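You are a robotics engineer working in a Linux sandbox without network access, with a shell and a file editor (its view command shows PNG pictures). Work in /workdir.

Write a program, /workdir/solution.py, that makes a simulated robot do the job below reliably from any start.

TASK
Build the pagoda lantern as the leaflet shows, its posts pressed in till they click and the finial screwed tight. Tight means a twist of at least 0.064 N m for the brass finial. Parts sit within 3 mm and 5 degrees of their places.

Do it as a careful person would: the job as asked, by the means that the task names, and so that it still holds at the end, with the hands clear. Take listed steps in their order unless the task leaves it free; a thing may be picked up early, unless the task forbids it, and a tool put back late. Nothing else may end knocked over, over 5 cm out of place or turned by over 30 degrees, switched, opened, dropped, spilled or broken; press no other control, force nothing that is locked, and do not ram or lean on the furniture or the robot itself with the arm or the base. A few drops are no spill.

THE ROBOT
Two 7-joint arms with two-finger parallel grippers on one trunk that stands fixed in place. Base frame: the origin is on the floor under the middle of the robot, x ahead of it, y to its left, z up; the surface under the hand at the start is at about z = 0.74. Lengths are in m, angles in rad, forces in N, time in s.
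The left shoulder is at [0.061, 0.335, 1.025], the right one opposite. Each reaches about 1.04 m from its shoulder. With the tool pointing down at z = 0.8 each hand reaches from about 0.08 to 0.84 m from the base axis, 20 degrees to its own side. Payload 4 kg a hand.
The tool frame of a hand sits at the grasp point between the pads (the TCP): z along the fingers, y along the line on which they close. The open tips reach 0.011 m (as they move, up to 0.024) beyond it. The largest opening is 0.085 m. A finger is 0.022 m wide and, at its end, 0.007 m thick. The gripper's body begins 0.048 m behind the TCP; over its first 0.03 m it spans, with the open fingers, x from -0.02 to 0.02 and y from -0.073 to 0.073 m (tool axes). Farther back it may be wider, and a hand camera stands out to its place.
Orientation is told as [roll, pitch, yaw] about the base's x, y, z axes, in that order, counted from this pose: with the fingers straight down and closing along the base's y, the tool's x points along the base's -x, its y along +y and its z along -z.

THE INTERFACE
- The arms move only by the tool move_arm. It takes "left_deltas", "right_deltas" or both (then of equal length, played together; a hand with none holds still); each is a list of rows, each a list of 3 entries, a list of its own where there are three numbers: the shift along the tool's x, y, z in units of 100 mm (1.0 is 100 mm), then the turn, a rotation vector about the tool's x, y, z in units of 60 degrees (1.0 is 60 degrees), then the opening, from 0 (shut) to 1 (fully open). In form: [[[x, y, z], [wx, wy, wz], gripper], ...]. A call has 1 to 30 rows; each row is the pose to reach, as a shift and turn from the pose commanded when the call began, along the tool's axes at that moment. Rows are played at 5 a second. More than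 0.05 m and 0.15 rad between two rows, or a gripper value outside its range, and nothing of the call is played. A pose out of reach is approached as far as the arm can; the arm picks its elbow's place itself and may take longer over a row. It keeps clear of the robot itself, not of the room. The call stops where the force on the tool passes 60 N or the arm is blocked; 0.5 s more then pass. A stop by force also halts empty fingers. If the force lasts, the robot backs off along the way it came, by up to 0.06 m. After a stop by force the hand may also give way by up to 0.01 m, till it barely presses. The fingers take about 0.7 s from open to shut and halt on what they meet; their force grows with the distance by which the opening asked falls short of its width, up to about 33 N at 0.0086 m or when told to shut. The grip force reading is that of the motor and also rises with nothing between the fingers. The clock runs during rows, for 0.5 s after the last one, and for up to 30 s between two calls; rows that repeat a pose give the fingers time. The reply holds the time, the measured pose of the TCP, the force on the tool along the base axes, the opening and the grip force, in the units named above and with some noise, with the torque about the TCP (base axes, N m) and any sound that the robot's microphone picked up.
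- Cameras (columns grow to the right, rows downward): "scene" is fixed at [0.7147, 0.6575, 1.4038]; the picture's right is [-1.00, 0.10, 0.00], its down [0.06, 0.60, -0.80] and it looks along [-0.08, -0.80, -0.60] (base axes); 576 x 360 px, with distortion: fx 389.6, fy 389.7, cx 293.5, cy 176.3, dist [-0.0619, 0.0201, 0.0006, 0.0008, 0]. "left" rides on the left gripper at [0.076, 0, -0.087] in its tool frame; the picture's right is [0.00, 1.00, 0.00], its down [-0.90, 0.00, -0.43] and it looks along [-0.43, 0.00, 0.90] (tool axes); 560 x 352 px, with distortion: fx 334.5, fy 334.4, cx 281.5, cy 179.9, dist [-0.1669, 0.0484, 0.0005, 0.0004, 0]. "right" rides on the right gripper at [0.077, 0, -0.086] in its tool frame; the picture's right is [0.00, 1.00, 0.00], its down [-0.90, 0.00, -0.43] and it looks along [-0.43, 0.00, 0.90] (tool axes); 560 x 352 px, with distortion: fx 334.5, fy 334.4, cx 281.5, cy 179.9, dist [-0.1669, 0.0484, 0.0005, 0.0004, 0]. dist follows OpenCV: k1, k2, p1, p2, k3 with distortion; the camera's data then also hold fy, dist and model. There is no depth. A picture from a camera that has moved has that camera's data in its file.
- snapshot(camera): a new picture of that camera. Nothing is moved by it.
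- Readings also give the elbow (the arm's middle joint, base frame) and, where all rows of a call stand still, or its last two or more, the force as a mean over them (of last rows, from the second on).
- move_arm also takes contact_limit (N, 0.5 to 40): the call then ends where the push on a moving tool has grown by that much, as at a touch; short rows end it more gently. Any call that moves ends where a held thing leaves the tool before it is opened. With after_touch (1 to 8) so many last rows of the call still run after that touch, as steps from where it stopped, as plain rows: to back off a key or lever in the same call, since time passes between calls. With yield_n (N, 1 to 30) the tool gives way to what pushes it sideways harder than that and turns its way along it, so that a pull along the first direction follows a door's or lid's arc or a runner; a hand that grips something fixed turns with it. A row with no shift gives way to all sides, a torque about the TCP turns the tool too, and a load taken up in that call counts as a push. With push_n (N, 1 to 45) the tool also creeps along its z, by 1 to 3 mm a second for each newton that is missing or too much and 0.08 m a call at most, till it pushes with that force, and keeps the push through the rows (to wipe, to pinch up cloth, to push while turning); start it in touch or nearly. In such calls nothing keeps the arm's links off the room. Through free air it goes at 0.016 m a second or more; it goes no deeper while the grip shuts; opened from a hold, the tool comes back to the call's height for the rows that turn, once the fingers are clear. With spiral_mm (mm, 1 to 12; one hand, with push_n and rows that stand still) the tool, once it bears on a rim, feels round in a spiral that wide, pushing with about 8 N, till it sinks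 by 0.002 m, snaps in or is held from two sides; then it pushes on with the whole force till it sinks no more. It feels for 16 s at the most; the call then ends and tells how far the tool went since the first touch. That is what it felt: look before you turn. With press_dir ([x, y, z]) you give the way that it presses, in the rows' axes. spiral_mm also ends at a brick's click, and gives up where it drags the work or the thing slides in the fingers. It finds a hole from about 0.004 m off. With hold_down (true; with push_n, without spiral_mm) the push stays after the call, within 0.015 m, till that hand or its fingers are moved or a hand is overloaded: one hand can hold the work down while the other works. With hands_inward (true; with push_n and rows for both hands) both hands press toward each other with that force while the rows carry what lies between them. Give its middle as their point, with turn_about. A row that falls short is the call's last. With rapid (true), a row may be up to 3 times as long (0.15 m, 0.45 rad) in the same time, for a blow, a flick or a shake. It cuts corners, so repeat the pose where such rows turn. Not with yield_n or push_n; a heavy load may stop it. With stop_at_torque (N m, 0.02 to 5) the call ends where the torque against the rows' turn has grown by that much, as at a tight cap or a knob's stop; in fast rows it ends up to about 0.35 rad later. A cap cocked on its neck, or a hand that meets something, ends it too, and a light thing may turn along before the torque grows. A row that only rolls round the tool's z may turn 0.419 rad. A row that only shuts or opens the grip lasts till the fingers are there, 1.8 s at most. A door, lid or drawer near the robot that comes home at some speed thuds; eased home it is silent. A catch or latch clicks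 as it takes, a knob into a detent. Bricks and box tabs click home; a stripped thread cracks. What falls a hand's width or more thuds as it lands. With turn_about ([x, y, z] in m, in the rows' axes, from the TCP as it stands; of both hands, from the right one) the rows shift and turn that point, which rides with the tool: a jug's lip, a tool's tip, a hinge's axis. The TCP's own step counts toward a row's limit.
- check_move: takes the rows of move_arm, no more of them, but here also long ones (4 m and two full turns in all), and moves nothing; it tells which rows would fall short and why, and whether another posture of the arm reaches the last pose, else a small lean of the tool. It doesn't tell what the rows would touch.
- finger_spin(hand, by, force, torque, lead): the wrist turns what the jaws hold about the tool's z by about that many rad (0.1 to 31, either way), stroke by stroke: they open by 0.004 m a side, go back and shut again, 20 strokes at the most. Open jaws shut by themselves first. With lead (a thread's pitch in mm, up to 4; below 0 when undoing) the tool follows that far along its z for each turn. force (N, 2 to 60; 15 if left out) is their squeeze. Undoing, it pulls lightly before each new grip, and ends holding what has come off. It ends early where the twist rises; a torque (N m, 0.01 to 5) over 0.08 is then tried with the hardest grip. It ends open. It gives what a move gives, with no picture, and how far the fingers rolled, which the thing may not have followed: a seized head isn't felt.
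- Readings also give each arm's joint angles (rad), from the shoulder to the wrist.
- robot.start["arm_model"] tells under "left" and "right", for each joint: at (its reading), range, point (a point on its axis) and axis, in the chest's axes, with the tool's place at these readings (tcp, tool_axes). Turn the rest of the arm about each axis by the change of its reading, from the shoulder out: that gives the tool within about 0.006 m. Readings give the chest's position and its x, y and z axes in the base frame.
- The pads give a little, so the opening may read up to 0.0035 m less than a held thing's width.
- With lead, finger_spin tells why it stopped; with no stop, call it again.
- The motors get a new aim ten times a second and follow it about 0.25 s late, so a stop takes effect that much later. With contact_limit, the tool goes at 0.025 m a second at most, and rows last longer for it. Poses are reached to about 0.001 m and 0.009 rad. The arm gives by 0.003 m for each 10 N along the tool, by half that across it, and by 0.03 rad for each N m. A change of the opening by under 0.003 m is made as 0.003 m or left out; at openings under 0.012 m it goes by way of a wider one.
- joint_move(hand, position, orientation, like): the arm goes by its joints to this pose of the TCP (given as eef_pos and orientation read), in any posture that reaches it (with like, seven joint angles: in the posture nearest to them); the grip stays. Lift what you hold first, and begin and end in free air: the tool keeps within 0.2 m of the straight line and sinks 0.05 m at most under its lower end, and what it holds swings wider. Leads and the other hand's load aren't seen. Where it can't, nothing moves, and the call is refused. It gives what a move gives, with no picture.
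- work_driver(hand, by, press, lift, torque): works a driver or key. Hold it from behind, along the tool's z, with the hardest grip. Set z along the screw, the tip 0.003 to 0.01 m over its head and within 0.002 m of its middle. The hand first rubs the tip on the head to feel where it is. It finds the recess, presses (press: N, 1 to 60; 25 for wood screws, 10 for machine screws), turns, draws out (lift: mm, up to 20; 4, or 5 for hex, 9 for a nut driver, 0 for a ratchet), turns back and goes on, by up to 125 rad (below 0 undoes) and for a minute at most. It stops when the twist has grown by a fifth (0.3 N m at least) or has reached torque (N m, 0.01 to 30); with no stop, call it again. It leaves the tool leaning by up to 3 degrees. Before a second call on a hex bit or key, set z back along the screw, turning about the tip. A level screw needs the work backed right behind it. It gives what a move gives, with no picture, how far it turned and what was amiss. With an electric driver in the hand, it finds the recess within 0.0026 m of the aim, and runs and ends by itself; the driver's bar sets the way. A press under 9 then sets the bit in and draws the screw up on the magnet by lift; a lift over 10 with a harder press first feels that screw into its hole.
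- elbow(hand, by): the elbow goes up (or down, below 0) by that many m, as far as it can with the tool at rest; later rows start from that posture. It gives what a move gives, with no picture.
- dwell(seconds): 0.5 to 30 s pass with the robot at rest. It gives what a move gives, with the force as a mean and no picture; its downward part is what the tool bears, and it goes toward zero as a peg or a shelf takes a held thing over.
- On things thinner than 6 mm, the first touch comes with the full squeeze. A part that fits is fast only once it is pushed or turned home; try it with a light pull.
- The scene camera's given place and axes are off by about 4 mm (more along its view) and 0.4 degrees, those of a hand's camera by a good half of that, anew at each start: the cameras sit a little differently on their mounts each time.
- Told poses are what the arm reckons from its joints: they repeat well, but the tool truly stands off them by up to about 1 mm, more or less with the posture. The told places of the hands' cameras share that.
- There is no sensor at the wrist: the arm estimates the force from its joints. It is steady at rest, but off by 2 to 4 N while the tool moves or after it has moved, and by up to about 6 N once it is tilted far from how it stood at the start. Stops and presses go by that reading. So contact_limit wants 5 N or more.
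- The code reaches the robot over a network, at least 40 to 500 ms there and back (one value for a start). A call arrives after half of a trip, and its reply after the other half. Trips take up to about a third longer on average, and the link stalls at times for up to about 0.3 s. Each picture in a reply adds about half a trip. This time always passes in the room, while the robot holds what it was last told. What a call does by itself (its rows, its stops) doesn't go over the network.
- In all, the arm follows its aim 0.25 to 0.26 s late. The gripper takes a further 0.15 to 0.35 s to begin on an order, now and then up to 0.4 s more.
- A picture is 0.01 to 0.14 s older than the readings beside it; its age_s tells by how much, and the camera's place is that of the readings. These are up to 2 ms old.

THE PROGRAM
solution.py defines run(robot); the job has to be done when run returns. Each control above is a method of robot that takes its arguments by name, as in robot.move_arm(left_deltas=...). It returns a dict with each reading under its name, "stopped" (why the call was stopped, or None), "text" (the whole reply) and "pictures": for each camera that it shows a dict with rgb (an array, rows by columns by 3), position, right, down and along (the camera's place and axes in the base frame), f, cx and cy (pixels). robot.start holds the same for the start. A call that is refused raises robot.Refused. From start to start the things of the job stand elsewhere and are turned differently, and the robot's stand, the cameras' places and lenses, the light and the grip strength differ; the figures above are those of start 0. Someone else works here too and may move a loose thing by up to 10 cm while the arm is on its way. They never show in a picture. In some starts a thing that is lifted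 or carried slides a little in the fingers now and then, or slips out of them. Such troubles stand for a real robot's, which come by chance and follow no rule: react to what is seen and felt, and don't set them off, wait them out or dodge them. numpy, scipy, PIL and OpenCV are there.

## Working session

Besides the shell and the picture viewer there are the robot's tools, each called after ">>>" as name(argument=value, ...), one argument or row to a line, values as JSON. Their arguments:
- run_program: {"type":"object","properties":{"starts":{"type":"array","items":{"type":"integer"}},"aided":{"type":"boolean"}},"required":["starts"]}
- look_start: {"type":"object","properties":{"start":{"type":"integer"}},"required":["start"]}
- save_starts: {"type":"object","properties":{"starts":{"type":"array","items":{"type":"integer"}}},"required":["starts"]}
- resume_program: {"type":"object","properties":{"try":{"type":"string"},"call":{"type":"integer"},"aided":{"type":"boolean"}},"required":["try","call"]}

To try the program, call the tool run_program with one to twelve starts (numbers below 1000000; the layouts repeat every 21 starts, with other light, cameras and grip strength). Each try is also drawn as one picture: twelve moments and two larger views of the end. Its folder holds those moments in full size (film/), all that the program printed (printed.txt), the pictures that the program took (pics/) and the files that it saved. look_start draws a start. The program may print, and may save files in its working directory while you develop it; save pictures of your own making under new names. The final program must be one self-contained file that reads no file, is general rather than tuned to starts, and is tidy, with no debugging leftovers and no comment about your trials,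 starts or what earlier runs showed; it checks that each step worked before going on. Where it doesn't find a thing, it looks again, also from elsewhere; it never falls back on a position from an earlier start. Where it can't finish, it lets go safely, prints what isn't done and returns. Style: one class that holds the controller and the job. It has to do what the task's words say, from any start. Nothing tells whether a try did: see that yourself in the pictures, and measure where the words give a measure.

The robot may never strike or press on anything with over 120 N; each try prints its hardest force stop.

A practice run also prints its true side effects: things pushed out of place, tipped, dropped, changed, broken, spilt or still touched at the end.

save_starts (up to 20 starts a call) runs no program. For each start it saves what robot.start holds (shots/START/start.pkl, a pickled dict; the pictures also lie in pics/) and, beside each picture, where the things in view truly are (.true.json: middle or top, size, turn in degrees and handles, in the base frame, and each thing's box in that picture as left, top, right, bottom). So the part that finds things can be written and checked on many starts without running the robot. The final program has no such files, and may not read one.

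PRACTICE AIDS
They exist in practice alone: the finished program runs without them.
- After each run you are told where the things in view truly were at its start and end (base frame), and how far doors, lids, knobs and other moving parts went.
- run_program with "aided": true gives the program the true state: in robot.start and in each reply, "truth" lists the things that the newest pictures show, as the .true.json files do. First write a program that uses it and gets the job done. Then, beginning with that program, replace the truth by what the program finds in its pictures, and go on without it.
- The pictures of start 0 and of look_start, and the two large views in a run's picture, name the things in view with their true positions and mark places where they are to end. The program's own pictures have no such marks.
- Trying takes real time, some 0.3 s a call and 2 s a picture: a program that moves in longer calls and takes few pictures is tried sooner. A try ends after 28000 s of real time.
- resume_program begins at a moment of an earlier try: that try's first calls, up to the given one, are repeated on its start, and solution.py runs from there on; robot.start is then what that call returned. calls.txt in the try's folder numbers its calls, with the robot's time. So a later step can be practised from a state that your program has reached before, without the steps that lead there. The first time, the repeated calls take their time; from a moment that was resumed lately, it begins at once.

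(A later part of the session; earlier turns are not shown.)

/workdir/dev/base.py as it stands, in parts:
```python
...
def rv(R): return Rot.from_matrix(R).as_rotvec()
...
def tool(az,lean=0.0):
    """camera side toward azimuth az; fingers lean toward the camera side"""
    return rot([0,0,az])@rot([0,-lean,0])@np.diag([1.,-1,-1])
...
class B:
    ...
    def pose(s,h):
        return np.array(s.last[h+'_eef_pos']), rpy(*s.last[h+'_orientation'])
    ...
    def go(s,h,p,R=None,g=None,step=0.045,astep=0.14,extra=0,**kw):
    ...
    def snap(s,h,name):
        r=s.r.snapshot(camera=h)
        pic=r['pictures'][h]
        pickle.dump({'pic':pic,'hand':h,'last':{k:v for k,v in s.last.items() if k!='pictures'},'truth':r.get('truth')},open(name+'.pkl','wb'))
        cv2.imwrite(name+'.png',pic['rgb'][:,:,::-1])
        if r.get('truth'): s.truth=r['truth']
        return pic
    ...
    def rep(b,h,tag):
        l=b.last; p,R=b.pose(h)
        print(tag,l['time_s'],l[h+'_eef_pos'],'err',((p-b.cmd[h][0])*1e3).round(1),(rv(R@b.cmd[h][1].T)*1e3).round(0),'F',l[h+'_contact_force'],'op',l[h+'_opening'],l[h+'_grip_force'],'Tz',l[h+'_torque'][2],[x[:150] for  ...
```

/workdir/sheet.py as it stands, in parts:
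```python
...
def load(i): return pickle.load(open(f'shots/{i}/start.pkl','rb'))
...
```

>>> resume_program(
  try="runs/011_start1",
  call=235,
  aided=true,
)

```text
start 1: the program ran to its end; ended at 508 s after 12 calls; force stops 0; side effects: none; picture: runs/013_start1/film.png
truly, at the start (base frame, m): lantern plinth middle [0.616, 0.011, 0.756], turned -88.0 degrees; fretwork pane middle [0.569, 0.318, 0.793], turned 2.0 degrees; fretwork pane middle [0.571, 0.268, 0.793], turned 2.0 degrees; fretwork pane middle [0.573, 0.218, 0.793], turned 2.0 degrees; fretwork pane middle [0.575, 0.168, 0.793], turned 2.0 degrees; pink votive middle [0.756, 0.002, 0.77], turned 48.0 degrees; pagoda roof middle [0.788, -0.195, 0.784], turned -101.0 degrees; grooved post middle [0.562, -0.141, 0.808], turned -65.0 degrees; grooved post middle [0.587, -0.195, 0.808], turned -65.0 degrees; grooved post middle [0.642, -0.169, 0.808], turned -65.0 degrees; grooved post middle [0.616, -0.115, 0.808], turned -65.0 degrees; brass finial middle [0.68, 0.157, 0.754], turned 174.0 degrees; pane block middle [0.572, 0.243, 0.753], turned -88.0 degrees; post block middle [0.602, -0.155, 0.751], turned -65.0 degrees; drip pan middle [0.61, -0.388, 0.765], turned -90.0 degrees; drip pan middle [0.61, -0.475, 0.765], turned -90.0 degrees
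truly, at the end (base frame, m): lantern plinth middle [0.616, 0.011, 0.756], turned -88.0 degrees; fretwork pane middle [0.618, -0.04, 0.811], turned 1.0 degrees; pink votive middle [0.616, 0.01, 0.794], turned 47.0 degrees; pagoda roof middle [0.615, 0.011, 0.904], turned -88.0 degrees; grooved post middle [0.568, -0.04, 0.811], turned -88.0 degrees; grooved post middle [0.668, -0.038, 0.811], turned -88.0 degrees; brass finial middle [0.615, 0.011, 0.963], turned 89.0 degrees; post block middle [0.602, -0.155, 0.751], turned -65.0 degrees; drip pan middle [0.61, -0.388, 0.765], turned -90.0 degrees; pane block middle [0.572, 0.243, 0.753], turned -88.0 degrees; drip pan middle [0.61, -0.475, 0.765], turned -90.0 degrees; drip pan middle [0.688, -0.431, 0.765], turned -90.0 degrees; drip pan middle [0.688, -0.519, 0.765], turned -90.0 degrees; drip pan middle [0.61, -0.562, 0.765], turned -90.0 degrees; plain brass cup middle [0.785, -0.355, 0.771], turned -90.0 degrees; peg board middle [0.7, -0.475, 0.753], turned -90.0 degrees
open [('lantern plinth', [0.617, 0.011, 0.756], -88.0, 0), ('pagoda roof', [0.616, 0.01, 0.904], -88.0, 0), ('brass finial', [0.616, 0.01, 0.965], -105.0, 0)]
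leaned 397.9 [0.6148, 0.0109, 0.9749] err [-0.2 -0.2 -0. ] [ 7. -2.  0.] F [-1.1, 0.3, -1.3] op 0.0388 0.0 Tz 0.21 
lean [('lantern plinth', [0.617, 0.011, 0.756], -88.0, 0), ('pagoda roof', [0.616, 0.01, 0.904], -88.0, 0), ('brass finial', [0.616, 0.01, 0.965], -105.0, 0)]
spin 466.6 [0.6129, 0.0125, 0.9808] err [-2.1  1.4  5.9] [  90.  -58. -635.] F [-1.0, 1.8, -0.2] op 0.0392 0.1 Tz 0.13 ['fingers rolled: 10.001', 'strokes: 8']
[0.415, 0.738, -0.243, 1.016, 0.192, 1.246, 0.513] [ 0.14413214 -0.07023603 -0.98706273]
s0 [('lantern plinth', [0.617, 0.011, 0.756], -88.0, 0), ('pagoda roof', [0.616, 0.011, 0.904], -89.0, 0), ('brass finial', [0.616, 0.011, 0.964], 10.0, 0)]
spin 493.5 [0.6122, 0.0118, 0.9824] err [-2.8  0.7  7.5] [  51.  -30. -373.] F [-0.7, 0.5, -2.3] op 0.0392 0.0 Tz 0.18 ['fingers rolled: 2.775', 'strokes: 4', 'stopped: the twist at the wrist rose to the torque asked for']
[0.449, 0.737, -0.171, 1.0, 0.133, 1.26, 0.279] [ 0.1347198  -0.07077052 -0.98835323]
s1 [('lantern plinth', [0.617, 0.011, 0.756], -88.0, 0), ('pagoda roof', [0.616, 0.01, 0.904], -88.0, 0), ('brass finial', [0.616, 0.01, 0.963], -156.0, 0)]
tight 500.8 [0.611, 0.0132, 0.9835] err [-4.   2.1  8.6] [  182.  -106. -1359.] F [-0.2, -0.2, -0.2] op 0.0392 0.0 Tz 0.17 ['fingers rolled: 0.995', 'strokes: 1']
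[0.351, 0.754, -0.387, 1.005, 0.293, 1.271, 1.19] [ 0.13727791 -0.07458181 -0.98772078]
t0 [('lantern plinth', [0.617, 0.011, 0.756], -88.0, 0), ('pagoda roof', [0.615, 0.011, 0.904], -88.0, 0), ('brass finial', [0.615, 0.011, 0.963], 146.0, 0)]
tight 507.8 [0.6124, 0.0133, 0.984] err [-2.6  2.2  9.1] [  317.  -175. -2348.] F [-0.1, 0.0, -1.9] op 0.0409 0.0 Tz 0.12 ['fingers rolled: 0.995', 'strokes: 1']
[0.272, 0.792, -0.593, 0.995, 0.456, 1.306, 2.105] [ 0.13694004 -0.07370998 -0.98783312]
t1 [('lantern plinth', [0.616, 0.011, 0.756], -88.0, 0), ('pagoda roof', [0.615, 0.011, 0.904], -88.0, 0), ('brass finial', [0.615, 0.011, 0.963], 89.0, 0)]
```

```bash
cd /workdir
cat > dev/e1.py <<'EOF'
Z=np.array([0,0,1.])
def run(robot):
    b=B(robot)
    h='left'; b.grip[h]=0.46
    def show(tag):
        b.snap(h,tag); print('  ',tag,[(t['name'][:8],t['centre'],t['yaw'],t['tilt']) for t in b.truth if t['name'] in('brass finial','pagoda roof','lantern plinth')])
    def path(poses,g,**kw):
        p0,R0=b.cmd[h]
        rows=[[list(R0.T@(p-p0)*10),list(rv(R0.T@R)/(np.pi/3)),g] for p,R in poses]
        b.last=robot.move_arm(left_deltas=rows,**kw)
        b.cmd[h]=b.pose(h) if b.last['stopped'] else poses[-1]
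    b.go(h,None,g=0.46,extra=4)
    c=np.array([0.6162,0.0105,0.967]); lean=0.4; az0=-0.5
    def at(a,dz=0):
        R=tool(az0+a,lean); return c-R[:,2]*0.009+Z*dz,R
    b.go(h,*at(0)); 
    for k in range(21):
        a0=(np.arctan2(-b.cmd[h][1][1,0]*-1,b.cmd[h][1][0,0])-az0)
        path([at(a) for a in np.linspace(a0,1.05,16)[1:]],0.46)
        b.go(h,None,g=0.25); b.rep(h,'shut')
        path([at(a,(a-1.05)/6283.) for a in np.linspace(1.05,-1.05,16)[1:]],0.25,stop_at_torque=0.15); b.rep(h,'turn%d'%k); print('   az',np.arctan2(b.pose(h)[1][1,0],b.pose(h)[1][0,0])-az0,b.last['left_joint angles'])
        if k<2 or k>14 or b.last['stopped']: show('a%d'%k)
        st=b.last['stopped']
        b.go(h,None,g=0.46)
        c[2]=max(0.961,c[2]-2.1/6283)
        if st and k>12: break
    show('end')
    R=tool(az0,0.14); b.go(h,c-R[:,2]*0.009,R)
    for k in range(2):
        b.last=robot.finger_spin(hand=h,by=0.6,lead=1.0,torque=0.13); b.rep(h,'tight'); print(b.last['left_joint angles'],b.pose(h)[1][:,2]); show('t%d'%k)
EOF
cat dev/base.py dev/e1.py > solution.py
```

```text
(no output)
```

>>> resume_program(
  try="runs/011_start1",
  call=235,
  aided=true,
)

```text
start 1: the program ran to its end; ended at 635 s after 96 calls; force stops 0; side effects: none; picture: runs/014_start1/film.png
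truly, at the start (base frame, m): lantern plinth middle [0.616, 0.011, 0.756], turned -88.0 degrees; fretwork pane middle [0.569, 0.318, 0.793], turned 2.0 degrees; fretwork pane middle [0.571, 0.268, 0.793], turned 2.0 degrees; fretwork pane middle [0.573, 0.218, 0.793], turned 2.0 degrees; fretwork pane middle [0.575, 0.168, 0.793], turned 2.0 degrees; pink votive middle [0.756, 0.002, 0.77], turned 48.0 degrees; pagoda roof middle [0.788, -0.195, 0.784], turned -101.0 degrees; grooved post middle [0.562, -0.141, 0.808], turned -65.0 degrees; grooved post middle [0.587, -0.195, 0.808], turned -65.0 degrees; grooved post middle [0.642, -0.169, 0.808], turned -65.0 degrees; grooved post middle [0.616, -0.115, 0.808], turned -65.0 degrees; brass finial middle [0.68, 0.157, 0.754], turned 174.0 degrees; pane block middle [0.572, 0.243, 0.753], turned -88.0 degrees; post block middle [0.602, -0.155, 0.751], turned -65.0 degrees; drip pan middle [0.61, -0.388, 0.765], turned -90.0 degrees; drip pan middle [0.61, -0.475, 0.765], turned -90.0 degrees
truly, at the end (base frame, m): lantern plinth middle [0.617, 0.011, 0.756], turned -89.0 degrees; fretwork pane middle [0.618, -0.04, 0.811], turned 1.0 degrees; pink votive middle [0.616, 0.01, 0.794], turned 47.0 degrees; pagoda roof middle [0.617, 0.011, 0.904], turned -89.0 degrees; grooved post middle [0.568, -0.04, 0.811], turned -88.0 degrees; grooved post middle [0.668, -0.038, 0.811], turned -89.0 degrees; brass finial middle [0.617, 0.011, 0.959], turned -105.0 degrees; post block middle [0.602, -0.155, 0.751], turned -65.0 degrees; pane block middle [0.572, 0.243, 0.753], turned -88.0 degrees; drip pan middle [0.61, -0.388, 0.765], turned -90.0 degrees; drip pan middle [0.61, -0.475, 0.765], turned -90.0 degrees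; drip pan middle [0.688, -0.431, 0.765], turned -90.0 degrees; drip pan middle [0.688, -0.519, 0.765], turned -90.0 degrees; drip pan middle [0.61, -0.562, 0.765], turned -90.0 degrees; plain brass cup middle [0.785, -0.355, 0.771], turned -90.0 degrees; peg board middle [0.7, -0.475, 0.753], turned -90.0 degrees
rr [ 0.3 -0.7 -1.1] [-1. -3.  1.] F [-1.6, 0.6, -1.3] op 0.0259 16.4 Tz 0.19 
turn17 587.0 [0.6162, 0.0135, 0.9681] err [ 0.1 -0.5 -1.2] [ 1.  0. -2.] F [-0.6, 1.7, -0.8] op 0.0259 16.9 Tz 0.07 
   az -1.0515926535897933 [0.065, 0.822, -0.62, 1.077, 0.098, 1.145, 1.047]
   a17 [('lantern ', [0.617, 0.011, 0.756], -88.0, 0), ('pagoda r', [0.616, 0.01, 0.904], -88.0, 0), ('brass fi', [0.616, 0.01, 0.959], -15.0, 0)]
shut 594.3 [0.6134, 0.008, 0.9685] err [ 0.2 -0.7 -0.8] [-4. -0.  3.] F [-2.2, -1.0, -1.3] op 0.0259 17.3 Tz 0.28 
turn18 598.4 [0.6166, 0.0133, 0.9685] err [ 0.5 -0.7 -0.5] [-0.  3.  4.] F [-1.9, 1.3, -1.4] op 0.0259 17.0 Tz 0.22 
   az -1.0445926535897931 [0.061, 0.827, -0.637, 1.072, 0.113, 1.15, 1.031]
   a18 [('lantern ', [0.617, 0.011, 0.756], -88.0, 0), ('pagoda r', [0.617, 0.011, 0.904], -90.0, 0), ('brass fi', [0.617, 0.011, 0.959], -106.0, 0)]
shut 605.5 [0.6134, 0.0077, 0.9689] err [ 0.2 -1.  -0.4] [ 3. -2.  2.] F [-1.9, -1.2, -0.6] op 0.0259 16.6 Tz 0.31 
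turn19 606.5 [0.6131, 0.0085, 0.969] err [0. 0. 0.] [0. 0. 0.] F [-4.0, 0.5, 0.1] op 0.0262 16.6 Tz 0.05 ['stopped in row 2 (left hand): the torque grew by the amount asked; the commanded pose is now the measured one']
   az 1.000592653589793 [0.843, 0.745, 0.295, 1.103, 0.183, 1.15, -1.203]
   a19 [('lantern ', [0.617, 0.011, 0.756], -89.0, 0), ('pagoda r', [0.617, 0.011, 0.904], -87.0, 0), ('brass fi', [0.617, 0.011, 0.959], -101.0, 0)]
   end [('lantern ', [0.617, 0.011, 0.756], -88.0, 0), ('pagoda r', [0.617, 0.011, 0.904], -88.0, 0), ('brass fi', [0.617, 0.011, 0.959], -101.0, 0)]
tight 622.5 [0.6159, 0.011, 0.9703] err [ 0.8 -0.1  0.4] [  1.  -4. -91.] F [-1.3, 0.2, -2.0] op 0.0392 0.0 Tz 0.04 ['fingers rolled: 0.035', 'strokes: 2', 'stopped: the twist at the wrist rose to the torque asked for']
[0.456, 0.757, -0.136, 0.993, 0.096, 1.251, 0.019] [ 0.11996604 -0.07698674 -0.98978846]
   t0 [('lantern ', [0.617, 0.011, 0.756], -89.0, 0), ('pagoda r', [0.617, 0.011, 0.904], -88.0, 0), ('brass fi', [0.617, 0.011, 0.959], -104.0, 0)]
tight 634.7 [0.6162, 0.0112, 0.9707] err [1.1 0.1 0.8] [  15.  -11. -171.] F [-0.3, 0.1, -1.9] op 0.0392 0.1 Tz 0.32 ['fingers rolled: 0.035', 'strokes: 2', 'stopped: the twist at the wrist rose to the torque asked for']
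[0.45, 0.761, -0.152, 0.99, 0.112, 1.255, 0.091] [ 0.1216704  -0.07279931 -0.98989725]
   t1 [('lantern ', [0.617, 0.011, 0.756], -89.0, 0), ('pagoda r', [0.617, 0.011, 0.904], -89.0, 0), ('brass fi', [0.617, 0.011, 0.959], -105.0, 0)]
```

```bash
cd /workdir; R=$(ls -d runs/*|tail -1); cut -c1-250 $R/printed.txt | grep -v '^shut' | head -80
```

```text
turn0 406.8 [0.6158, 0.0141, 0.9754] err [-0.3  0.1  0.4] [ 4. -2. -1.] F [0.1, 2.2, 0.5] op 0.0259 16.7 Tz 0.13 
   az -1.051592653589793 [0.042, 0.831, -0.688, 1.063, 0.159, 1.169, 1.007]
   a0 [('lantern ', [0.617, 0.011, 0.756], -88.0, 0), ('pagoda r', [0.616, 0.01, 0.904], -88.0, 0), ('brass fi', [0.616, 0.01, 0.965], 135.0, 0)]
turn1 417.9 [0.6158, 0.014, 0.9747] err [-0.3 -0.   0.1] [ 2. -2. -1.] F [-2.1, 2.8, -0.1] op 0.0259 17.3 Tz 0.22 
   az -1.0515926535897933 [0.038, 0.833, -0.693, 1.066, 0.162, 1.166, 1.005]
   a1 [('lantern ', [0.617, 0.011, 0.756], -88.0, 0), ('pagoda r', [0.616, 0.01, 0.904], -89.0, 0), ('brass fi', [0.616, 0.01, 0.965], 15.0, 0)]
turn2 429.7 [0.6159, 0.0137, 0.9744] err [-0.2 -0.3  0.1] [ 2. -1.  3.] F [-0.3, 3.4, -1.0] op 0.0259 16.9 Tz 0.05 
   az -1.0475926535897933 [0.038, 0.833, -0.698, 1.068, 0.168, 1.162, 0.998]
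turn3 440.6 [0.6162, 0.0136, 0.9733] err [ 0.1 -0.4 -0.7] [ 7. -3.  7.] F [-3.0, 1.1, -1.9] op 0.0259 16.8 Tz 0.27 
   az -1.0445926535897934 [0.051, 0.826, -0.672, 1.07, 0.152, 1.159, 1.005]
turn4 451.5 [0.6158, 0.0139, 0.9731] err [-0.3 -0.1 -0.5] [ 4. -4. -0.] F [-0.3, 1.1, -1.2] op 0.0259 16.4 Tz 0.1 
   az -1.0515926535897933 [0.045, 0.829, -0.677, 1.072, 0.154, 1.159, 1.012]
turn5 459.7 [0.6124, 0.0096, 0.9727] err [0. 0. 0.] [0. 0. 0.] F [-1.9, -0.3, -0.9] op 0.0259 17.3 Tz 0.19 ['stopped in row 4 (left hand): the torque grew by the amount asked; the commanded pose is now the measured one']
   az 0.6365926535897933 [0.731, 0.642, 0.127, 1.267, 0.251, 0.962, -0.894]
   a5 [('lantern ', [0.617, 0.011, 0.756], -88.0, 0), ('pagoda r', [0.616, 0.01, 0.904], -88.0, 0), ('brass fi', [0.616, 0.01, 0.963], -9.0, 0)]
turn6 470.5 [0.616, 0.0143, 0.9731] err [-0.1  0.3  0.2] [-1.  3.  1.] F [-0.8, 3.0, -2.6] op 0.0262 16.7 Tz 0.01 
   az -1.047592653589793 [0.049, 0.827, -0.66, 1.068, 0.127, 1.161, 1.026]
turn7 481.1 [0.6158, 0.014, 0.9722] err [-0.3 -0.  -0.4] [-2. -2.  0.] F [-2.3, 2.5, -1.0] op 0.0259 16.8 Tz 0.12 
   az -1.0505926535897934 [0.056, 0.82, -0.644, 1.075, 0.117, 1.15, 1.031]
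turn8 491.4 [0.6158, 0.0141, 0.9721] err [-0.3  0.1 -0.2] [-3. -0.  0.] F [-0.8, 2.5, -1.9] op 0.0259 16.3 Tz 0.13 
   az -1.049592653589793 [0.049, 0.824, -0.654, 1.073, 0.122, 1.154, 1.031]
turn9 502.0 [0.6159, 0.0137, 0.9714] err [-0.2 -0.3 -0.5] [-3. -0. -2.] F [-3.2, 2.7, -0.3] op 0.0259 16.6 Tz 0.14 
   az -1.0515926535897933 [0.056, 0.822, -0.639, 1.075, 0.11, 1.15, 1.04]
turn10 512.6 [0.6163, 0.0136, 0.971] err [ 0.2 -0.4 -0.6] [ 2. -2. -3.] F [-1.0, 2.4, -0.3] op 0.0259 17.0 Tz 0.09 
   az -1.0535926535897933 [0.056, 0.826, -0.649, 1.07, 0.124, 1.155, 1.031]
turn11 523.2 [0.6162, 0.0142, 0.971] err [ 0.1  0.2 -0.3] [ 0. -4.  2.] F [-1.6, 1.6, -0.9] op 0.0259 16.5 Tz 0.08 
   az -1.049592653589793 [0.058, 0.82, -0.637, 1.079, 0.112, 1.145, 1.035]
turn12 533.7 [0.6161, 0.0142, 0.9704] err [-0.   0.2 -0.5] [-3. -0.  0.] F [-0.4, 3.1, -0.7] op 0.0259 16.7 Tz 0.04 
   az -1.049592653589793 [0.049, 0.826, -0.651, 1.077, 0.12, 1.148, 1.033]
turn13 544.1 [0.6162, 0.014, 0.9705] err [ 0.1 -0.  -0.1] [ 2. -3.  4.] F [-1.5, 2.2, -1.1] op 0.0255 16.9 Tz 0.09 
   az -1.0475926535897928 [0.059, 0.82, -0.634, 1.079, 0.112, 1.147, 1.035]
turn14 555.1 [0.6163, 0.0137, 0.9699] err [ 0.2 -0.3 -0.4] [ 2. -2. -5.] F [-2.3, 3.0, 0.4] op 0.0255 16.0 Tz 0.11 
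   az -1.0555926535897933 [0.063, 0.822, -0.627, 1.073, 0.103, 1.152, 1.047]
turn15 565.6 [0.6166, 0.0136, 0.9693] err [ 0.5 -0.4 -0.6] [-0. -0.  0.] F [-3.4, 3.2, -0.8] op 0.0255 17.0 Tz 0.11 
   az -1.0495926535897933 [0.058, 0.827, -0.641, 1.073, 0.117, 1.15, 1.035]
   a15 [('lantern ', [0.617, 0.011, 0.756], -88.0, 0), ('pagoda r', [0.616, 0.01, 0.904], -89.0, 0), ('brass fi', [0.616, 0.01, 0.96], -134.0, 0)]
turn16 576.3 [0.6166, 0.0136, 0.9693] err [ 0.5 -0.4 -0.3] [ 2. -2.  1.] F [-2.7, 0.2, 0.2] op 0.0259 16.4 Tz 0.22 
   az -1.049592653589793 [0.063, 0.82, -0.627, 1.077, 0.106, 1.147, 1.04]
   a16 [('lantern ', [0.617, 0.011, 0.756], -88.0, 0), ('pagoda r', [0.616, 0.01, 0.904], -89.0, 0), ('brass fi', [0.616, 0.01, 0.96], 106.0, 0)]
turn17 587.0 [0.6162, 0.0135, 0.9681] err [ 0.1 -0.5 -1.2] [ 1.  0. -2.] F [-0.6, 1.7, -0.8] op 0.0259 16.9 Tz 0.07 
   az -1.0515926535897933 [0.065, 0.822, -0.62, 1.077, 0.098, 1.145, 1.047]
   a17 [('lantern ', [0.617, 0.011, 0.756], -88.0, 0), ('pagoda r', [0.616, 0.01, 0.904], -88.0, 0), ('brass fi', [0.616, 0.01, 0.959], -15.0, 0)]
turn18 598.4 [0.6166, 0.0133, 0.9685] err [ 0.5 -0.7 -0.5] [-0.  3.  4.] F [-1.9, 1.3, -1.4] op 0.0259 17.0 Tz 0.22 
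   az -1.0445926535897931 [0.061, 0.827, -0.637, 1.072, 0.113, 1.15, 1.031]
   a18 [('lantern ', [0.617, 0.011, 0.756], -88.0, 0), ('pagoda r', [0.617, 0.011, 0.904], -90.0, 0), ('brass fi', [0.617, 0.011, 0.959], -106.0, 0)]
turn19 606.5 [0.6131, 0.0085, 0.969] err [0. 0. 0.] [0. 0. 0.] F [-4.0, 0.5, 0.1] op 0.0262 16.6 Tz 0.05 ['stopped in row 2 (left hand): the torque grew by the amount asked; the commanded pose is now the measured one']
   az 1.000592653589793 [0.843, 0.745, 0.295, 1.103, 0.183, 1.15, -1.203]
   a19 [('lantern ', [0.617, 0.011, 0.756], -89.0, 0), ('pagoda r', [0.617, 0.011, 0.904], -87.0, 0), ('brass fi', [0.617, 0.011, 0.959], -101.0, 0)]
   end [('lantern ', [0.617, 0.011, 0.756], -88.0, 0), ('pagoda r', [0.617, 0.011, 0.904], -88.0, 0), ('brass fi', [0.617, 0.011, 0.959], -101.0, 0)]
tight 622.5 [0.6159, 0.011, 0.9703] err [ 0.8 -0.1  0.4] [  1.  -4. -91.] F [-1.3, 0.2, -2.0] op 0.0392 0.0 Tz 0.04 ['fingers rolled: 0.035', 'strokes: 2', 'stopped: the twist at the wrist rose to the torque asked for']
[0.456, 0.757, -0.136, 0.993, 0.096, 1.251, 0.019] [ 0.11996604 -0.07698674 -0.98978846]
   t0 [('lantern ', [0.617, 0.011, 0.756], -89.0, 0), ('pagoda r', [0.617, 0.011, 0.904], -88.0, 0), ('brass fi', [0.617, 0.011, 0.959], -104.0, 0)]
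tight 634.7 [0.6162, 0.0112, 0.9707] err [1.1 0.1 0.8] [  15.  -11. -171.] F [-0.3, 0.1, -1.9] op 0.0392 0.1 Tz 0.32 ['fingers rolled: 0.035', 'strokes: 2', 'stopped: the twist at the wrist rose to the torque asked for']
[0.45, 0.761, -0.152, 0.99, 0.112, 1.255, 0.091] [ 0.1216704  -0.07279931 -0.98989725]
   t1 [('lantern ', [0.617, 0.011, 0.756], -89.0, 0), ('pagoda r', [0.617, 0.011, 0.904], -89.0, 0), ('brass fi', [0.617, 0.011, 0.959], -105.0, 0)]
```

```bash
cd /workdir
ls runs/004_start0 runs/006_start0 runs/007_start1 runs/008_start1 runs/009_start1 | grep -v pkl | tr '\n' ' '; cat dev/mont.py; cat dev/fit1.py; cat dev/cam.py
```

```text
runs/004_start0: calls.txt film film.png fin0.png leaf0.png leaf1.png leaf2.png leaf3.png leaf4.png leaf5.png leaf6.png leaf7.png pane0.png pane1.png pics plinth0.png plinth1.png plinth2.png plinth3.png post0.png post1.png post2.png printed.txt roof0.png roof1.png solution.py  runs/006_start0: calls.txt film film.png pics post_bottom.png post_grip.png post_lift.png post_pre.png post_side.png post_side2.png printed.txt roof_lift.png roof_side.png roof_under.png roof_under2.png roof_under3.png solution.py  runs/007_start1: cal_left00.png cal_left01.png cal_left02.png cal_left03.png cal_left04.png cal_left05.png cal_left06.png cal_left07.png cal_left08.png cal_left09.png cal_left10.png cal_left11.png cal_right00.png cal_right01.png cal_right02.png cal_right03.png cal_right04.png cal_right05.png cal_right06.png cal_right07.png cal_right08.png cal_right09.png cal_right10.png cal_right11.png calls.txt film film.png pics printed.txt solution.py  runs/008_start1: calls.txt done0.png done1.png done2.png done3.png film film.png hover0.png hover1.png hover2.png hover3.png in0.png in1.png in2.png in3.png pics printed.txt solution.py  runs/009_start1: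 calls.txt film film.png pane0a.png pane0b.png pane0c.png pane0d.png pane0e.png pane1a.png pane1b.png pane1c.png pane1d.png pane1e.png pane2a.png pane2b.png pane2c.png pane2d.png pane2e.png pane3a.png pane3b.png pane3c.png pane3d.png pane3e.png pics printed.txt roof0.png roof1.png roof2.png roof3.png roof4.png solution.py vot0.png vot1.png vot2.png vot3.png import cv2,numpy as np,sys
# usage: mont.py out scale cols [rot] files...
out=sys.argv[1]; sc=float(sys.argv[2]); cols=int(sys.argv[3]); fs=sys.argv[4:]
rot=fs[0]=='rot'
if rot: fs=fs[1:]
ims=[]
for f in fs:
    im=cv2.imread(f)
    if rot: im=im[::-1,::-1].copy()
    im=cv2.resize(im,None,fx=sc,fy=sc,interpolation=cv2.INTER_CUBIC if sc>=1 else cv2.INTER_AREA)
    if ims and im.shape!=ims[0].shape: im=cv2.resize(im,ims[0].shape[1::-1])
    cv2.putText(im,f.split('/')[-1][:-4],(5,16),0,0.5,(0,0,255),1); ims.append(im)
while len(ims)%cols: ims.append(np.zeros_like(ims[0]))
cv2.imwrite(out,np.vstack([np.hstack(ims[i:i+cols]) for i in range(0,len(ims),cols)]))
import sys,glob; sys.path.insert(0,'dev')
from cam import *
from base import rpy,rot,rv
from scipy.optimize import least_squares
from scipy.ndimage import map_coordinates, gaussian_filter1d
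def pj(p,pos,A,X):
    c=(X-pos)@A.T; x=c[:,0]/c[:,2]; y=c[:,1]/c[:,2]; k1,k2,p1,p2,k3=p['dist']; r=x*x+y*y; g=1+r*(k1+r*(k2+r*k3))
    return np.c_[p['f']*(x*g+2*p1*x*y+p2*(r+2*x*x))+p['cx'],p['fy']*(y*g+p1*(r+2*y*y)+2*p2*x*y)+p['cy']]
def square(h,z,n,c=(0,0),m=0.85):
    t=np.linspace(-m,m,n)*h; P=[];N=[]
    for k in range(4):
        R=rot([0,0,k*np.pi/2]); P.append(np.c_[np.full(n,h),t,np.full(n,z)]@R.T+[*c,0]); N.append(np.tile(R[:,0],(n,1)))
    return np.vstack(P),np.vstack(N)
def circ(r,z,n):
    a=np.arange(n)*2*np.pi/n; N=np.c_[np.cos(a),np.sin(a),0*a]; return N*r+[0,0,z],N
def model(g):
    h,sp,sh,ro,ri,rz=g
    parts=[square(h,0,16)]+[square(sh,0,3,(a*sp,b*sp),0.5) for a in(-1,1) for b in(-1,1)]+[circ(ro,rz,32),circ(ri,rz,32)]
    kind=np.concatenate([np.full(len(p[0]),k) for k,p in zip([0,1,1,1,1,2,3],parts)])
    return np.vstack([p[0] for p in parts]),np.vstack([p[1] for p in parts]),kind
def cam(v,m):
    p=v['pic']; A=axes(p); U,_,V=np.linalg.svd(A); A=U@V
    return p['position']+m[:3]@A, rot(m[3:]).T@A
def measure(v,pos,A,P,N,kind,W):
    p=v['pic']; im=p['rgb'].astype(float)
    uv=pj(p,pos,A,P); T=np.cross([0,0,1],N); t=pj(p,pos,A,P+1e-4*T)-uv; t/=np.linalg.norm(t,axis=1)[:,None]
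    n=np.c_[t[:,1],-t[:,0]]; n*=np.sign(((pj(p,pos,A,P+1e-4*N)-uv)*n).sum(1))[:,None]
    s=np.arange(-W-2,W+2.01,0.25)
    pr=0
    for o in(-1,0,1):
        q=uv[:,None]+n[:,None]*s[None,:,None]+o*t[:,None]
        pr=pr+np.stack([map_coordinates(im[...,c],[q[...,1],q[...,0]],order=1,mode='nearest') for c in range(3)],-1)/3
    d=gaussian_filter1d(pr,2.4,axis=1,order=1)*4
    g=np.where(kind[:,None]==3,-1,1)*np.where(kind[:,None]==2,-1,1)*(d[...,0]+d[...,1])
    g=np.where(kind[:,None]==3,-g,g); g=np.where(kind[:,None]==1,d[...,2]*2,g)
    g=g[:,8:-8]; ss=s[8:-8]; k=np.clip(g.argmax(1),1,len(ss)-2); i=np.arange(len(k))
    a,b,c=g[i,k-1],g[i,k],g[i,k+1]; off=ss[k]+0.25*0.5*(a-c)/(a-2*b+c-1e-9)
    ok=(b>12)&(np.abs(off)<W-0.3)&(uv>4).all(1)&(uv<[555,347]).all(1)
    return uv+n*off[:,None],n,ok
if __name__=='__main__':
  R=sys.argv[1]
  for h in('left','right'):
    V=[L(f) for f in sorted(glob.glob(f'{R}/cal_{h}*.pkl'))]
    t=[t for t in V[0]['truth'] if t['name']=='lantern plinth'][0]
    x=np.r_[t['centre'][:2],0.762,np.radians(t['yaw']),0,0,np.zeros(6),0.068,0.05,0.005,0.025,0.0215,0.011]
    def world(x):
        P,N,k=model(x[12:18]); Rw=rot([x[4],x[5],0])@rot([0,0,x[3]]); return P@Rw.T+x[:3],N@Rw.T,k
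    for W in(8,5,3,2,2):
        P,N,k=world(x); M=[measure(v,*cam(v,x[6:12]),P,N,k,W) for v in V]
        def res(x,split=False):
            P=world(x)[0]; r=[((pj(v['pic'],*cam(v,x[6:12]),P)-m[0])*m[1]).sum(1)[m[2]] for v,m in zip(V,M)]
            return r if split else np.concatenate(r)
        x=least_squares(res,x,loss='cauchy',f_scale=0.5,x_scale=1e-3).x
    print(h,'pose',x[:6].round(5),'\n mount',(x[6:12]*1e3).round(2),'\n geo',(x[12:]*1e3).round(2))
    print(' rms',[np.round(np.median(np.abs(r)),2).item() for r in res(x,True)])
    P=world(x)[0]
    for v,m in zip(V,M):
        f=lambda d:((pj(v['pic'],*cam(v,x[6:12]),(P-x[:3])@rot([0,0,d[3]]).T+x[:3]+d[:3])-m[0])*m[1]).sum(1)[m[2]]
        o=least_squares(f,np.zeros(4),loss='cauchy',f_scale=0.5,x_scale=1e-3); print('  ',(o.x*1e3).round(2),np.median(np.abs(o.fun)).round(3),m[2].sum())
    v=V[0]; p,Rt=np.array(v['last'][h+'_eef_pos']),rpy(*v['last'][h+'_orientation'])
    print(' told mount',Rt.T@(v['pic']['position']-p), (axes(v['pic'])@Rt).round(4))
import numpy as np, cv2, pickle
def K(p): return np.array([[p['f'],0,p['cx']],[0,p.get('fy',p['f']),p['cy']],[0,0,1.]])
def axes(p): return np.array([p['right'],p['down'],p['along']],float)
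def proj(p,X):
    X=np.asarray(X,float).reshape(-1,3)
    c=(X-p['position'])@axes(p).T
    return cv2.projectPoints(c,np.zeros(3),np.zeros(3),K(p),np.array(p['dist'],float))[0].reshape(-1,2)
def rays(p,uv):
    n=cv2.undistortPointsIter(np.asarray(uv,float).reshape(-1,1,2),K(p),np.array(p['dist'],float),None,None,(3,40,1e-9)).reshape(-1,2)
    return np.c_[n,np.ones(len(n))]@axes(p)
def onz(p,uv,z):
    r=rays(p,uv); t=(z-p['position'][2])/r[:,2]
    return p['position']+r*t[:,None]
def tri(obs):
    A=np.zeros((3,3));b=np.zeros(3)
    for p,uv in obs:
        r=rays(p,[uv])[0]; r/=np.linalg.norm(r); M=np.eye(3)-np.outer(r,r); A+=M; b+=M@p['position']
    return np.linalg.solve(A,b)
def L(f): return pickle.load(open(f,'rb'))
```

```bash
cd /workdir && python3 dev/mont.py view/m.png 0.9 3 runs/004_start0/{plinth0,post0,post1,pane0,pane1,roof0}.png runs/008_start1/{hover1,done3}.png runs/009_start1/{vot0,vot1,pane1a,pane1b,pane3d,roof0,roof2}.png
```

```text
(no output)
```

View /workdir/view/m.png

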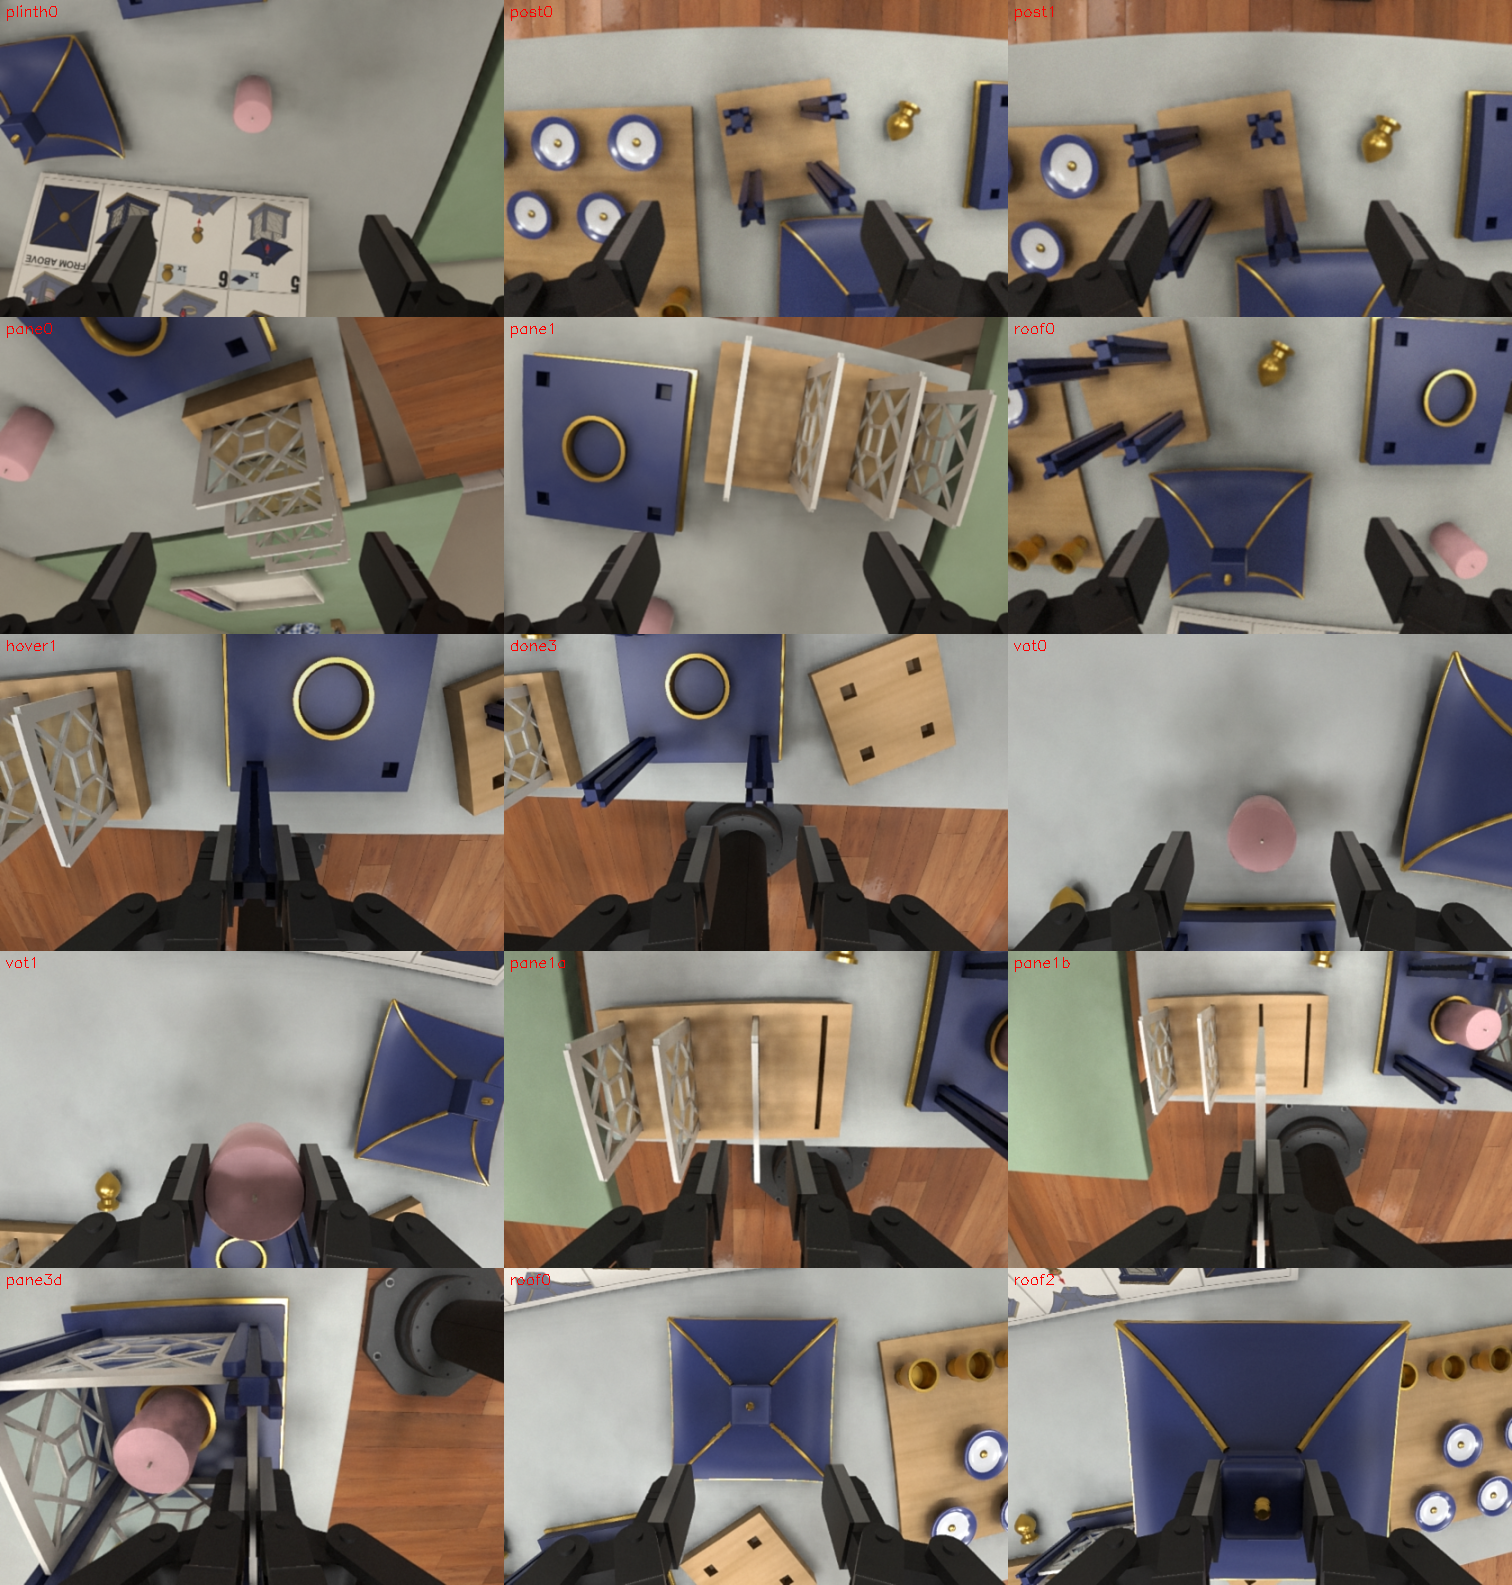

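```bash
cd /workdir && cut -c1-420 runs/008_start1/printed.txt | grep -n -i -E "spiral|felt|snap|sank|touch" | head -20; grep -n -E "spiral|push_n" runs/008_start1/solution.py; python3 - <<'EOF'
import pickle
s=pickle.load(open('shots/3/start.pkl','rb')); print(s['text'][:900]); print([k for k in s]); print({k:v for k,v in s['pictures']['left'].items() if k!='rgb'})
import numpy as np
for i in range(20):
    s=pickle.load(open(f'shots/{i}/start.pkl','rb')); print(i,s['left_eef_pos'],s['right_eef_pos'],s['chest position'],np.round(s['left_orientation'],2),np.round(np.array(s['arm_model']['left']['point'][1]),3))
EOF
```

```text
5:touch 31.9 [0.6659, 0.0616, 0.8654] err [0. 0. 0.] [0. 0. 0.] F [0.2, 0.3, 1.9] op 0.0161 28.7 q [0.63, 0.93, -0.1, 1.06, 0.42, 0.87, -0.88] stopped in row 11 (right hand): the force on the tool changed by as much as was asked; the commanded pose now lies on the row's line, as far along as the tool got ["stopped in row 11 (right hand): the force on the tool changed by as much as was asked; the commanded pose now lies
6:push 35.5 [0.6686, 0.0621, 0.8441] err [0. 0. 0.] [0. 0. 0.] F [-4.0, -5.1, 26.7] op 0.0161 28.4 q [0.64, 0.95, -0.08, 1.1, 0.44, 0.8, -0.91]  ['heard: snap']
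12:touch 59.7 [0.566, 0.0593, 0.8648] err [0. 0. 0.] [0. 0. 0.] F [0.7, 0.3, 2.4] op 0.0161 29.4 q [0.55, 0.96, -0.26, 0.94, 0.22, 1.26, -0.74] stopped in row 11 (right hand): the force on the tool changed by as much as was asked; the commanded pose now lies on the row's line, as far along as the tool got ["stopped in row 11 (right hand): the force on the tool changed by as much as was asked; the commanded pose now lies
26:spiral 94.5 [0.6669, -0.0386, 0.8214] err [0. 0. 0.] [0. 0. 0.] F [1.0, 1.2, 3.3] op 0.0161 28.7 q [0.38, 1.11, -0.22, 0.75, 0.21, 1.3, -0.5] stopped in row 4 (right hand): it sank and bears again, or is held from two sides; the commanded pose is now the measured one ['the right tool went since the first touch: [-0.0025, -0.0004, -0.0534]', 'heard: snap', 'stopped in row 4 (right hand): it sank and bears again, or is
32:touch 114.1 [0.569, -0.0405, 0.865] err [0. 0. 0.] [0. 0. 0.] F [0.6, -1.0, 2.7] op 0.0161 29.1 q [0.4, 0.83, -0.24, 1.22, 0.2, 1.12, -0.62] stopped in row 11 (right hand): the force on the tool changed by as much as was asked; the commanded pose now lies on the row's line, as far along as the tool got ["stopped in row 11 (right hand): the force on the tool changed by as much as was asked; the commanded pose now lies
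35:push 20 120.2 [0.5696, -0.041, 0.864] err [0. 0. 0.] [0. 0. 0.] F [-3.0, -2.6, 19.4] op 0.0161 29.0 q [0.4, 0.83, -0.24, 1.22, 0.2, 1.11, -0.62]  ['heard: snap']
58:            if s.last['stopped'] or 'push_n' in kw or np.linalg.norm(s.cmd[h][0]-s.pose(h)[0])>0.006: s.cmd[h]=s.pose(h)
88:    for k,(s,t,lean,mode) in enumerate([((-1,1),(1,1),0.4,'dir'),((-1,-1),(-1,1),0.0,'rows'),((1,1),(1,-1),0.0,'spiral'),((1,-1),(-1,-1),0.0,'push')]):
96:        if mode=='spiral': q=q+[0.002,0.0015,0]
105:            b.go(h,None,extra=14,push_n=30,press_dir=down); b.rep(h,'push')
106:        elif mode=='spiral':
107:            b.go(h,None,extra=3,push_n=30,spiral_mm=5); b.rep(h,'spiral')
111:                b.go(h,None,extra=6,push_n=f); b.rep(h,f'push {f}')
time_s: 0.0
left_eef_pos: [0.5059, 0.198, 1.0189]
left_orientation: [0.0, 0.0, -0.002]
left_contact_force: [0.0, 0.0, 0.0]
left_torque: [0.0, 0.0, 0.0]
left_opening: 0.0853
left_grip_force: 0.0
left_joint angles: [-0.187, 0.503, -0.761, 1.429, 0.347, 1.347, 2.555]
left_elbow: [0.2542, 0.3739, 1.3961]
right_eef_pos: [0.4912, -0.2341, 1.0712]
right_orientation: [0.002, 0.0, -0.002]
right_contact_force: [0.0, 0.0, 0.0]
right_torque: [0.0, 0.0, 0.0]
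right_opening: 0.0853
right_grip_force: 0.1
right_joint angles: [-0.466, 0.557, -1.19, 1.372, 0.511, 1.545, 2.463]
right_elbow: [0.25, -0.436, 1.3851]
chest position: [0.0, 0.0001, 1.0248]
chest axes: [[1.0, -0.0004, 0.0], [0.0004, 1.0, 0.0], [0.0, 0.0, 1.0]]
['stopped', 'text', 'time_s', 'left_eef_pos', 'left_orientation', 'left_contact_force', 'left_torque', 'left_opening', 'left_grip_force', 'left_joint angles', 'left_elbow', 'right_eef_pos', 'right_orientation', 'right_contact_force', 'right_torque', 'right_opening', 'right_grip_force', 'right_joint angles', 'right_elbow', 'chest position', 'chest axes', 'pictures', 'arm_model']
{'position': array([0.4297, 0.1982, 1.1059]), 'right': array([ 0.0029,  1.    , -0.0014]), 'down': array([ 0.9026, -0.002 ,  0.4305]), 'along': array([ 0.4305, -0.0025, -0.9026]), 'f': 334.5, 'cx': 281.5, 'cy': 179.9, 'fy': 334.4, 'dist': array([-0.1669,  0.0484,  0.0005,  0.0004,  0.    ]), 'model': 'radial', 'age_s': 0.029}
0 [0.5342, 0.0992, 1.0086] [0.5721, -0.3735, 1.0013] [-0.0001, 0.0003, 1.0249] [ 0.  0. -0.] [0.061 0.335 0.   ]
1 [0.4915, 0.232, 1.0477] [0.4813, -0.254, 1.0394] [0.0001, 0.0001, 1.0249] [0. 0. 0.] [0.058 0.335 0.   ]
2 [0.5258, 0.1368, 1.03] [0.4797, -0.2559, 1.0581] [-0.0001, -0.0001, 1.0248] [0. 0. 0.] [0.061 0.335 0.   ]
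3 [0.5059, 0.198, 1.0189] [0.4912, -0.2341, 1.0712] [0.0, 0.0001, 1.0248] [ 0.  0. -0.] [0.059 0.335 0.   ]
4 [0.4933, 0.2275, 1.0009] [0.5157, -0.169, 0.9996] [-0.0, -0.0002, 1.0248] [ 0.  0. -0.] [0.059 0.335 0.   ]
5 [0.5051, 0.2, 1.0014] [0.5403, -0.3194, 0.999] [-0.0, -0.0001, 1.0247] [ 0.  0. -0.] [0.059 0.335 0.   ]
6 [0.5195, 0.2506, 0.9935] [0.5095, -0.1897, 1.0103] [-0.0002, 0.0002, 1.025] [0. 0. 0.] [0.058 0.335 0.   ]
7 [0.4328, 0.1552, 1.0836] [0.5089, -0.1908, 1.019] [-0.0, 0.0001, 1.0247] [0. 0. 0.] [0.06  0.335 0.   ]
8 [0.4307, 0.1603, 1.0722] [0.447, -0.3091, 1.0829] [-0.0001, -0.0001, 1.0249] [ 0.  0. -0.] [0.059 0.335 0.   ]
9 [0.5064, 0.1973, 1.0088] [0.4235, -0.1795, 1.0728] [-0.0001, -0.0, 1.025] [0. 0. 0.] [0.059 0.335 0.   ]
10 [0.4371, 0.1443, 1.0563] [0.4842, -0.2466, 0.9955] [0.0001, 0.0001, 1.0246] [ 0. -0.  0.] [0.06  0.335 0.   ]
11 [0.4954, 0.2233, 1.017] [0.5426, -0.314, 0.9963] [0.0, -0.0, 1.0247] [ 0. -0. -0.] [0.059 0.335 0.   ]
12 [0.4948, 0.2232, 1.0217] [0.4338, -0.1522, 1.063] [-0.0001, 0.0001, 1.0248] [-0.  0.  0.] [0.058 0.335 0.   ]
13 [0.5385, 0.0688, 1.0723] [0.4928, -0.3457, 1.0165] [-0.0001, 0.0, 1.0248] [ 0. -0.  0.] [0.062 0.335 0.   ]
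14 [0.5078, 0.1952, 1.0141] [0.4315, -0.1595, 1.0608] [0.0002, -0.0001, 1.0249] [-0. -0.  0.] [0.059 0.335 0.   ]
15 [0.5287, 0.3367, 0.987] [0.5262, -0.1338, 1.0131] [-0.0, -0.0002, 1.0248] [ 0.  0. -0.] [0.063 0.334 0.   ]
16 [0.4573, 0.0469, 0.9856] [0.4471, -0.309, 1.0683] [-0.0, 0.0001, 1.0249] [0. 0. 0.] [0.062 0.335 0.   ]
17 [0.5149, 0.1738, 0.9854] [0.4846, -0.2455, 1.0448] [0.0002, 0.0001, 1.025] [-0. -0.  0.] [0.059 0.335 0.   ]
18 [0.4542, 0.0715, 1.049] [0.4963, -0.3835, 1.0032] [-0.0, 0.0, 1.0247] [0. 0. 0.] [0.062 0.335 0.   ]
19 [0.3697, 0.6872, 0.9916] [0.5035, -0.2027, 1.0407] [-0.0001, -0.0, 1.0247] [0. 0. 0.] [0.056 0.333 0.   ]
```

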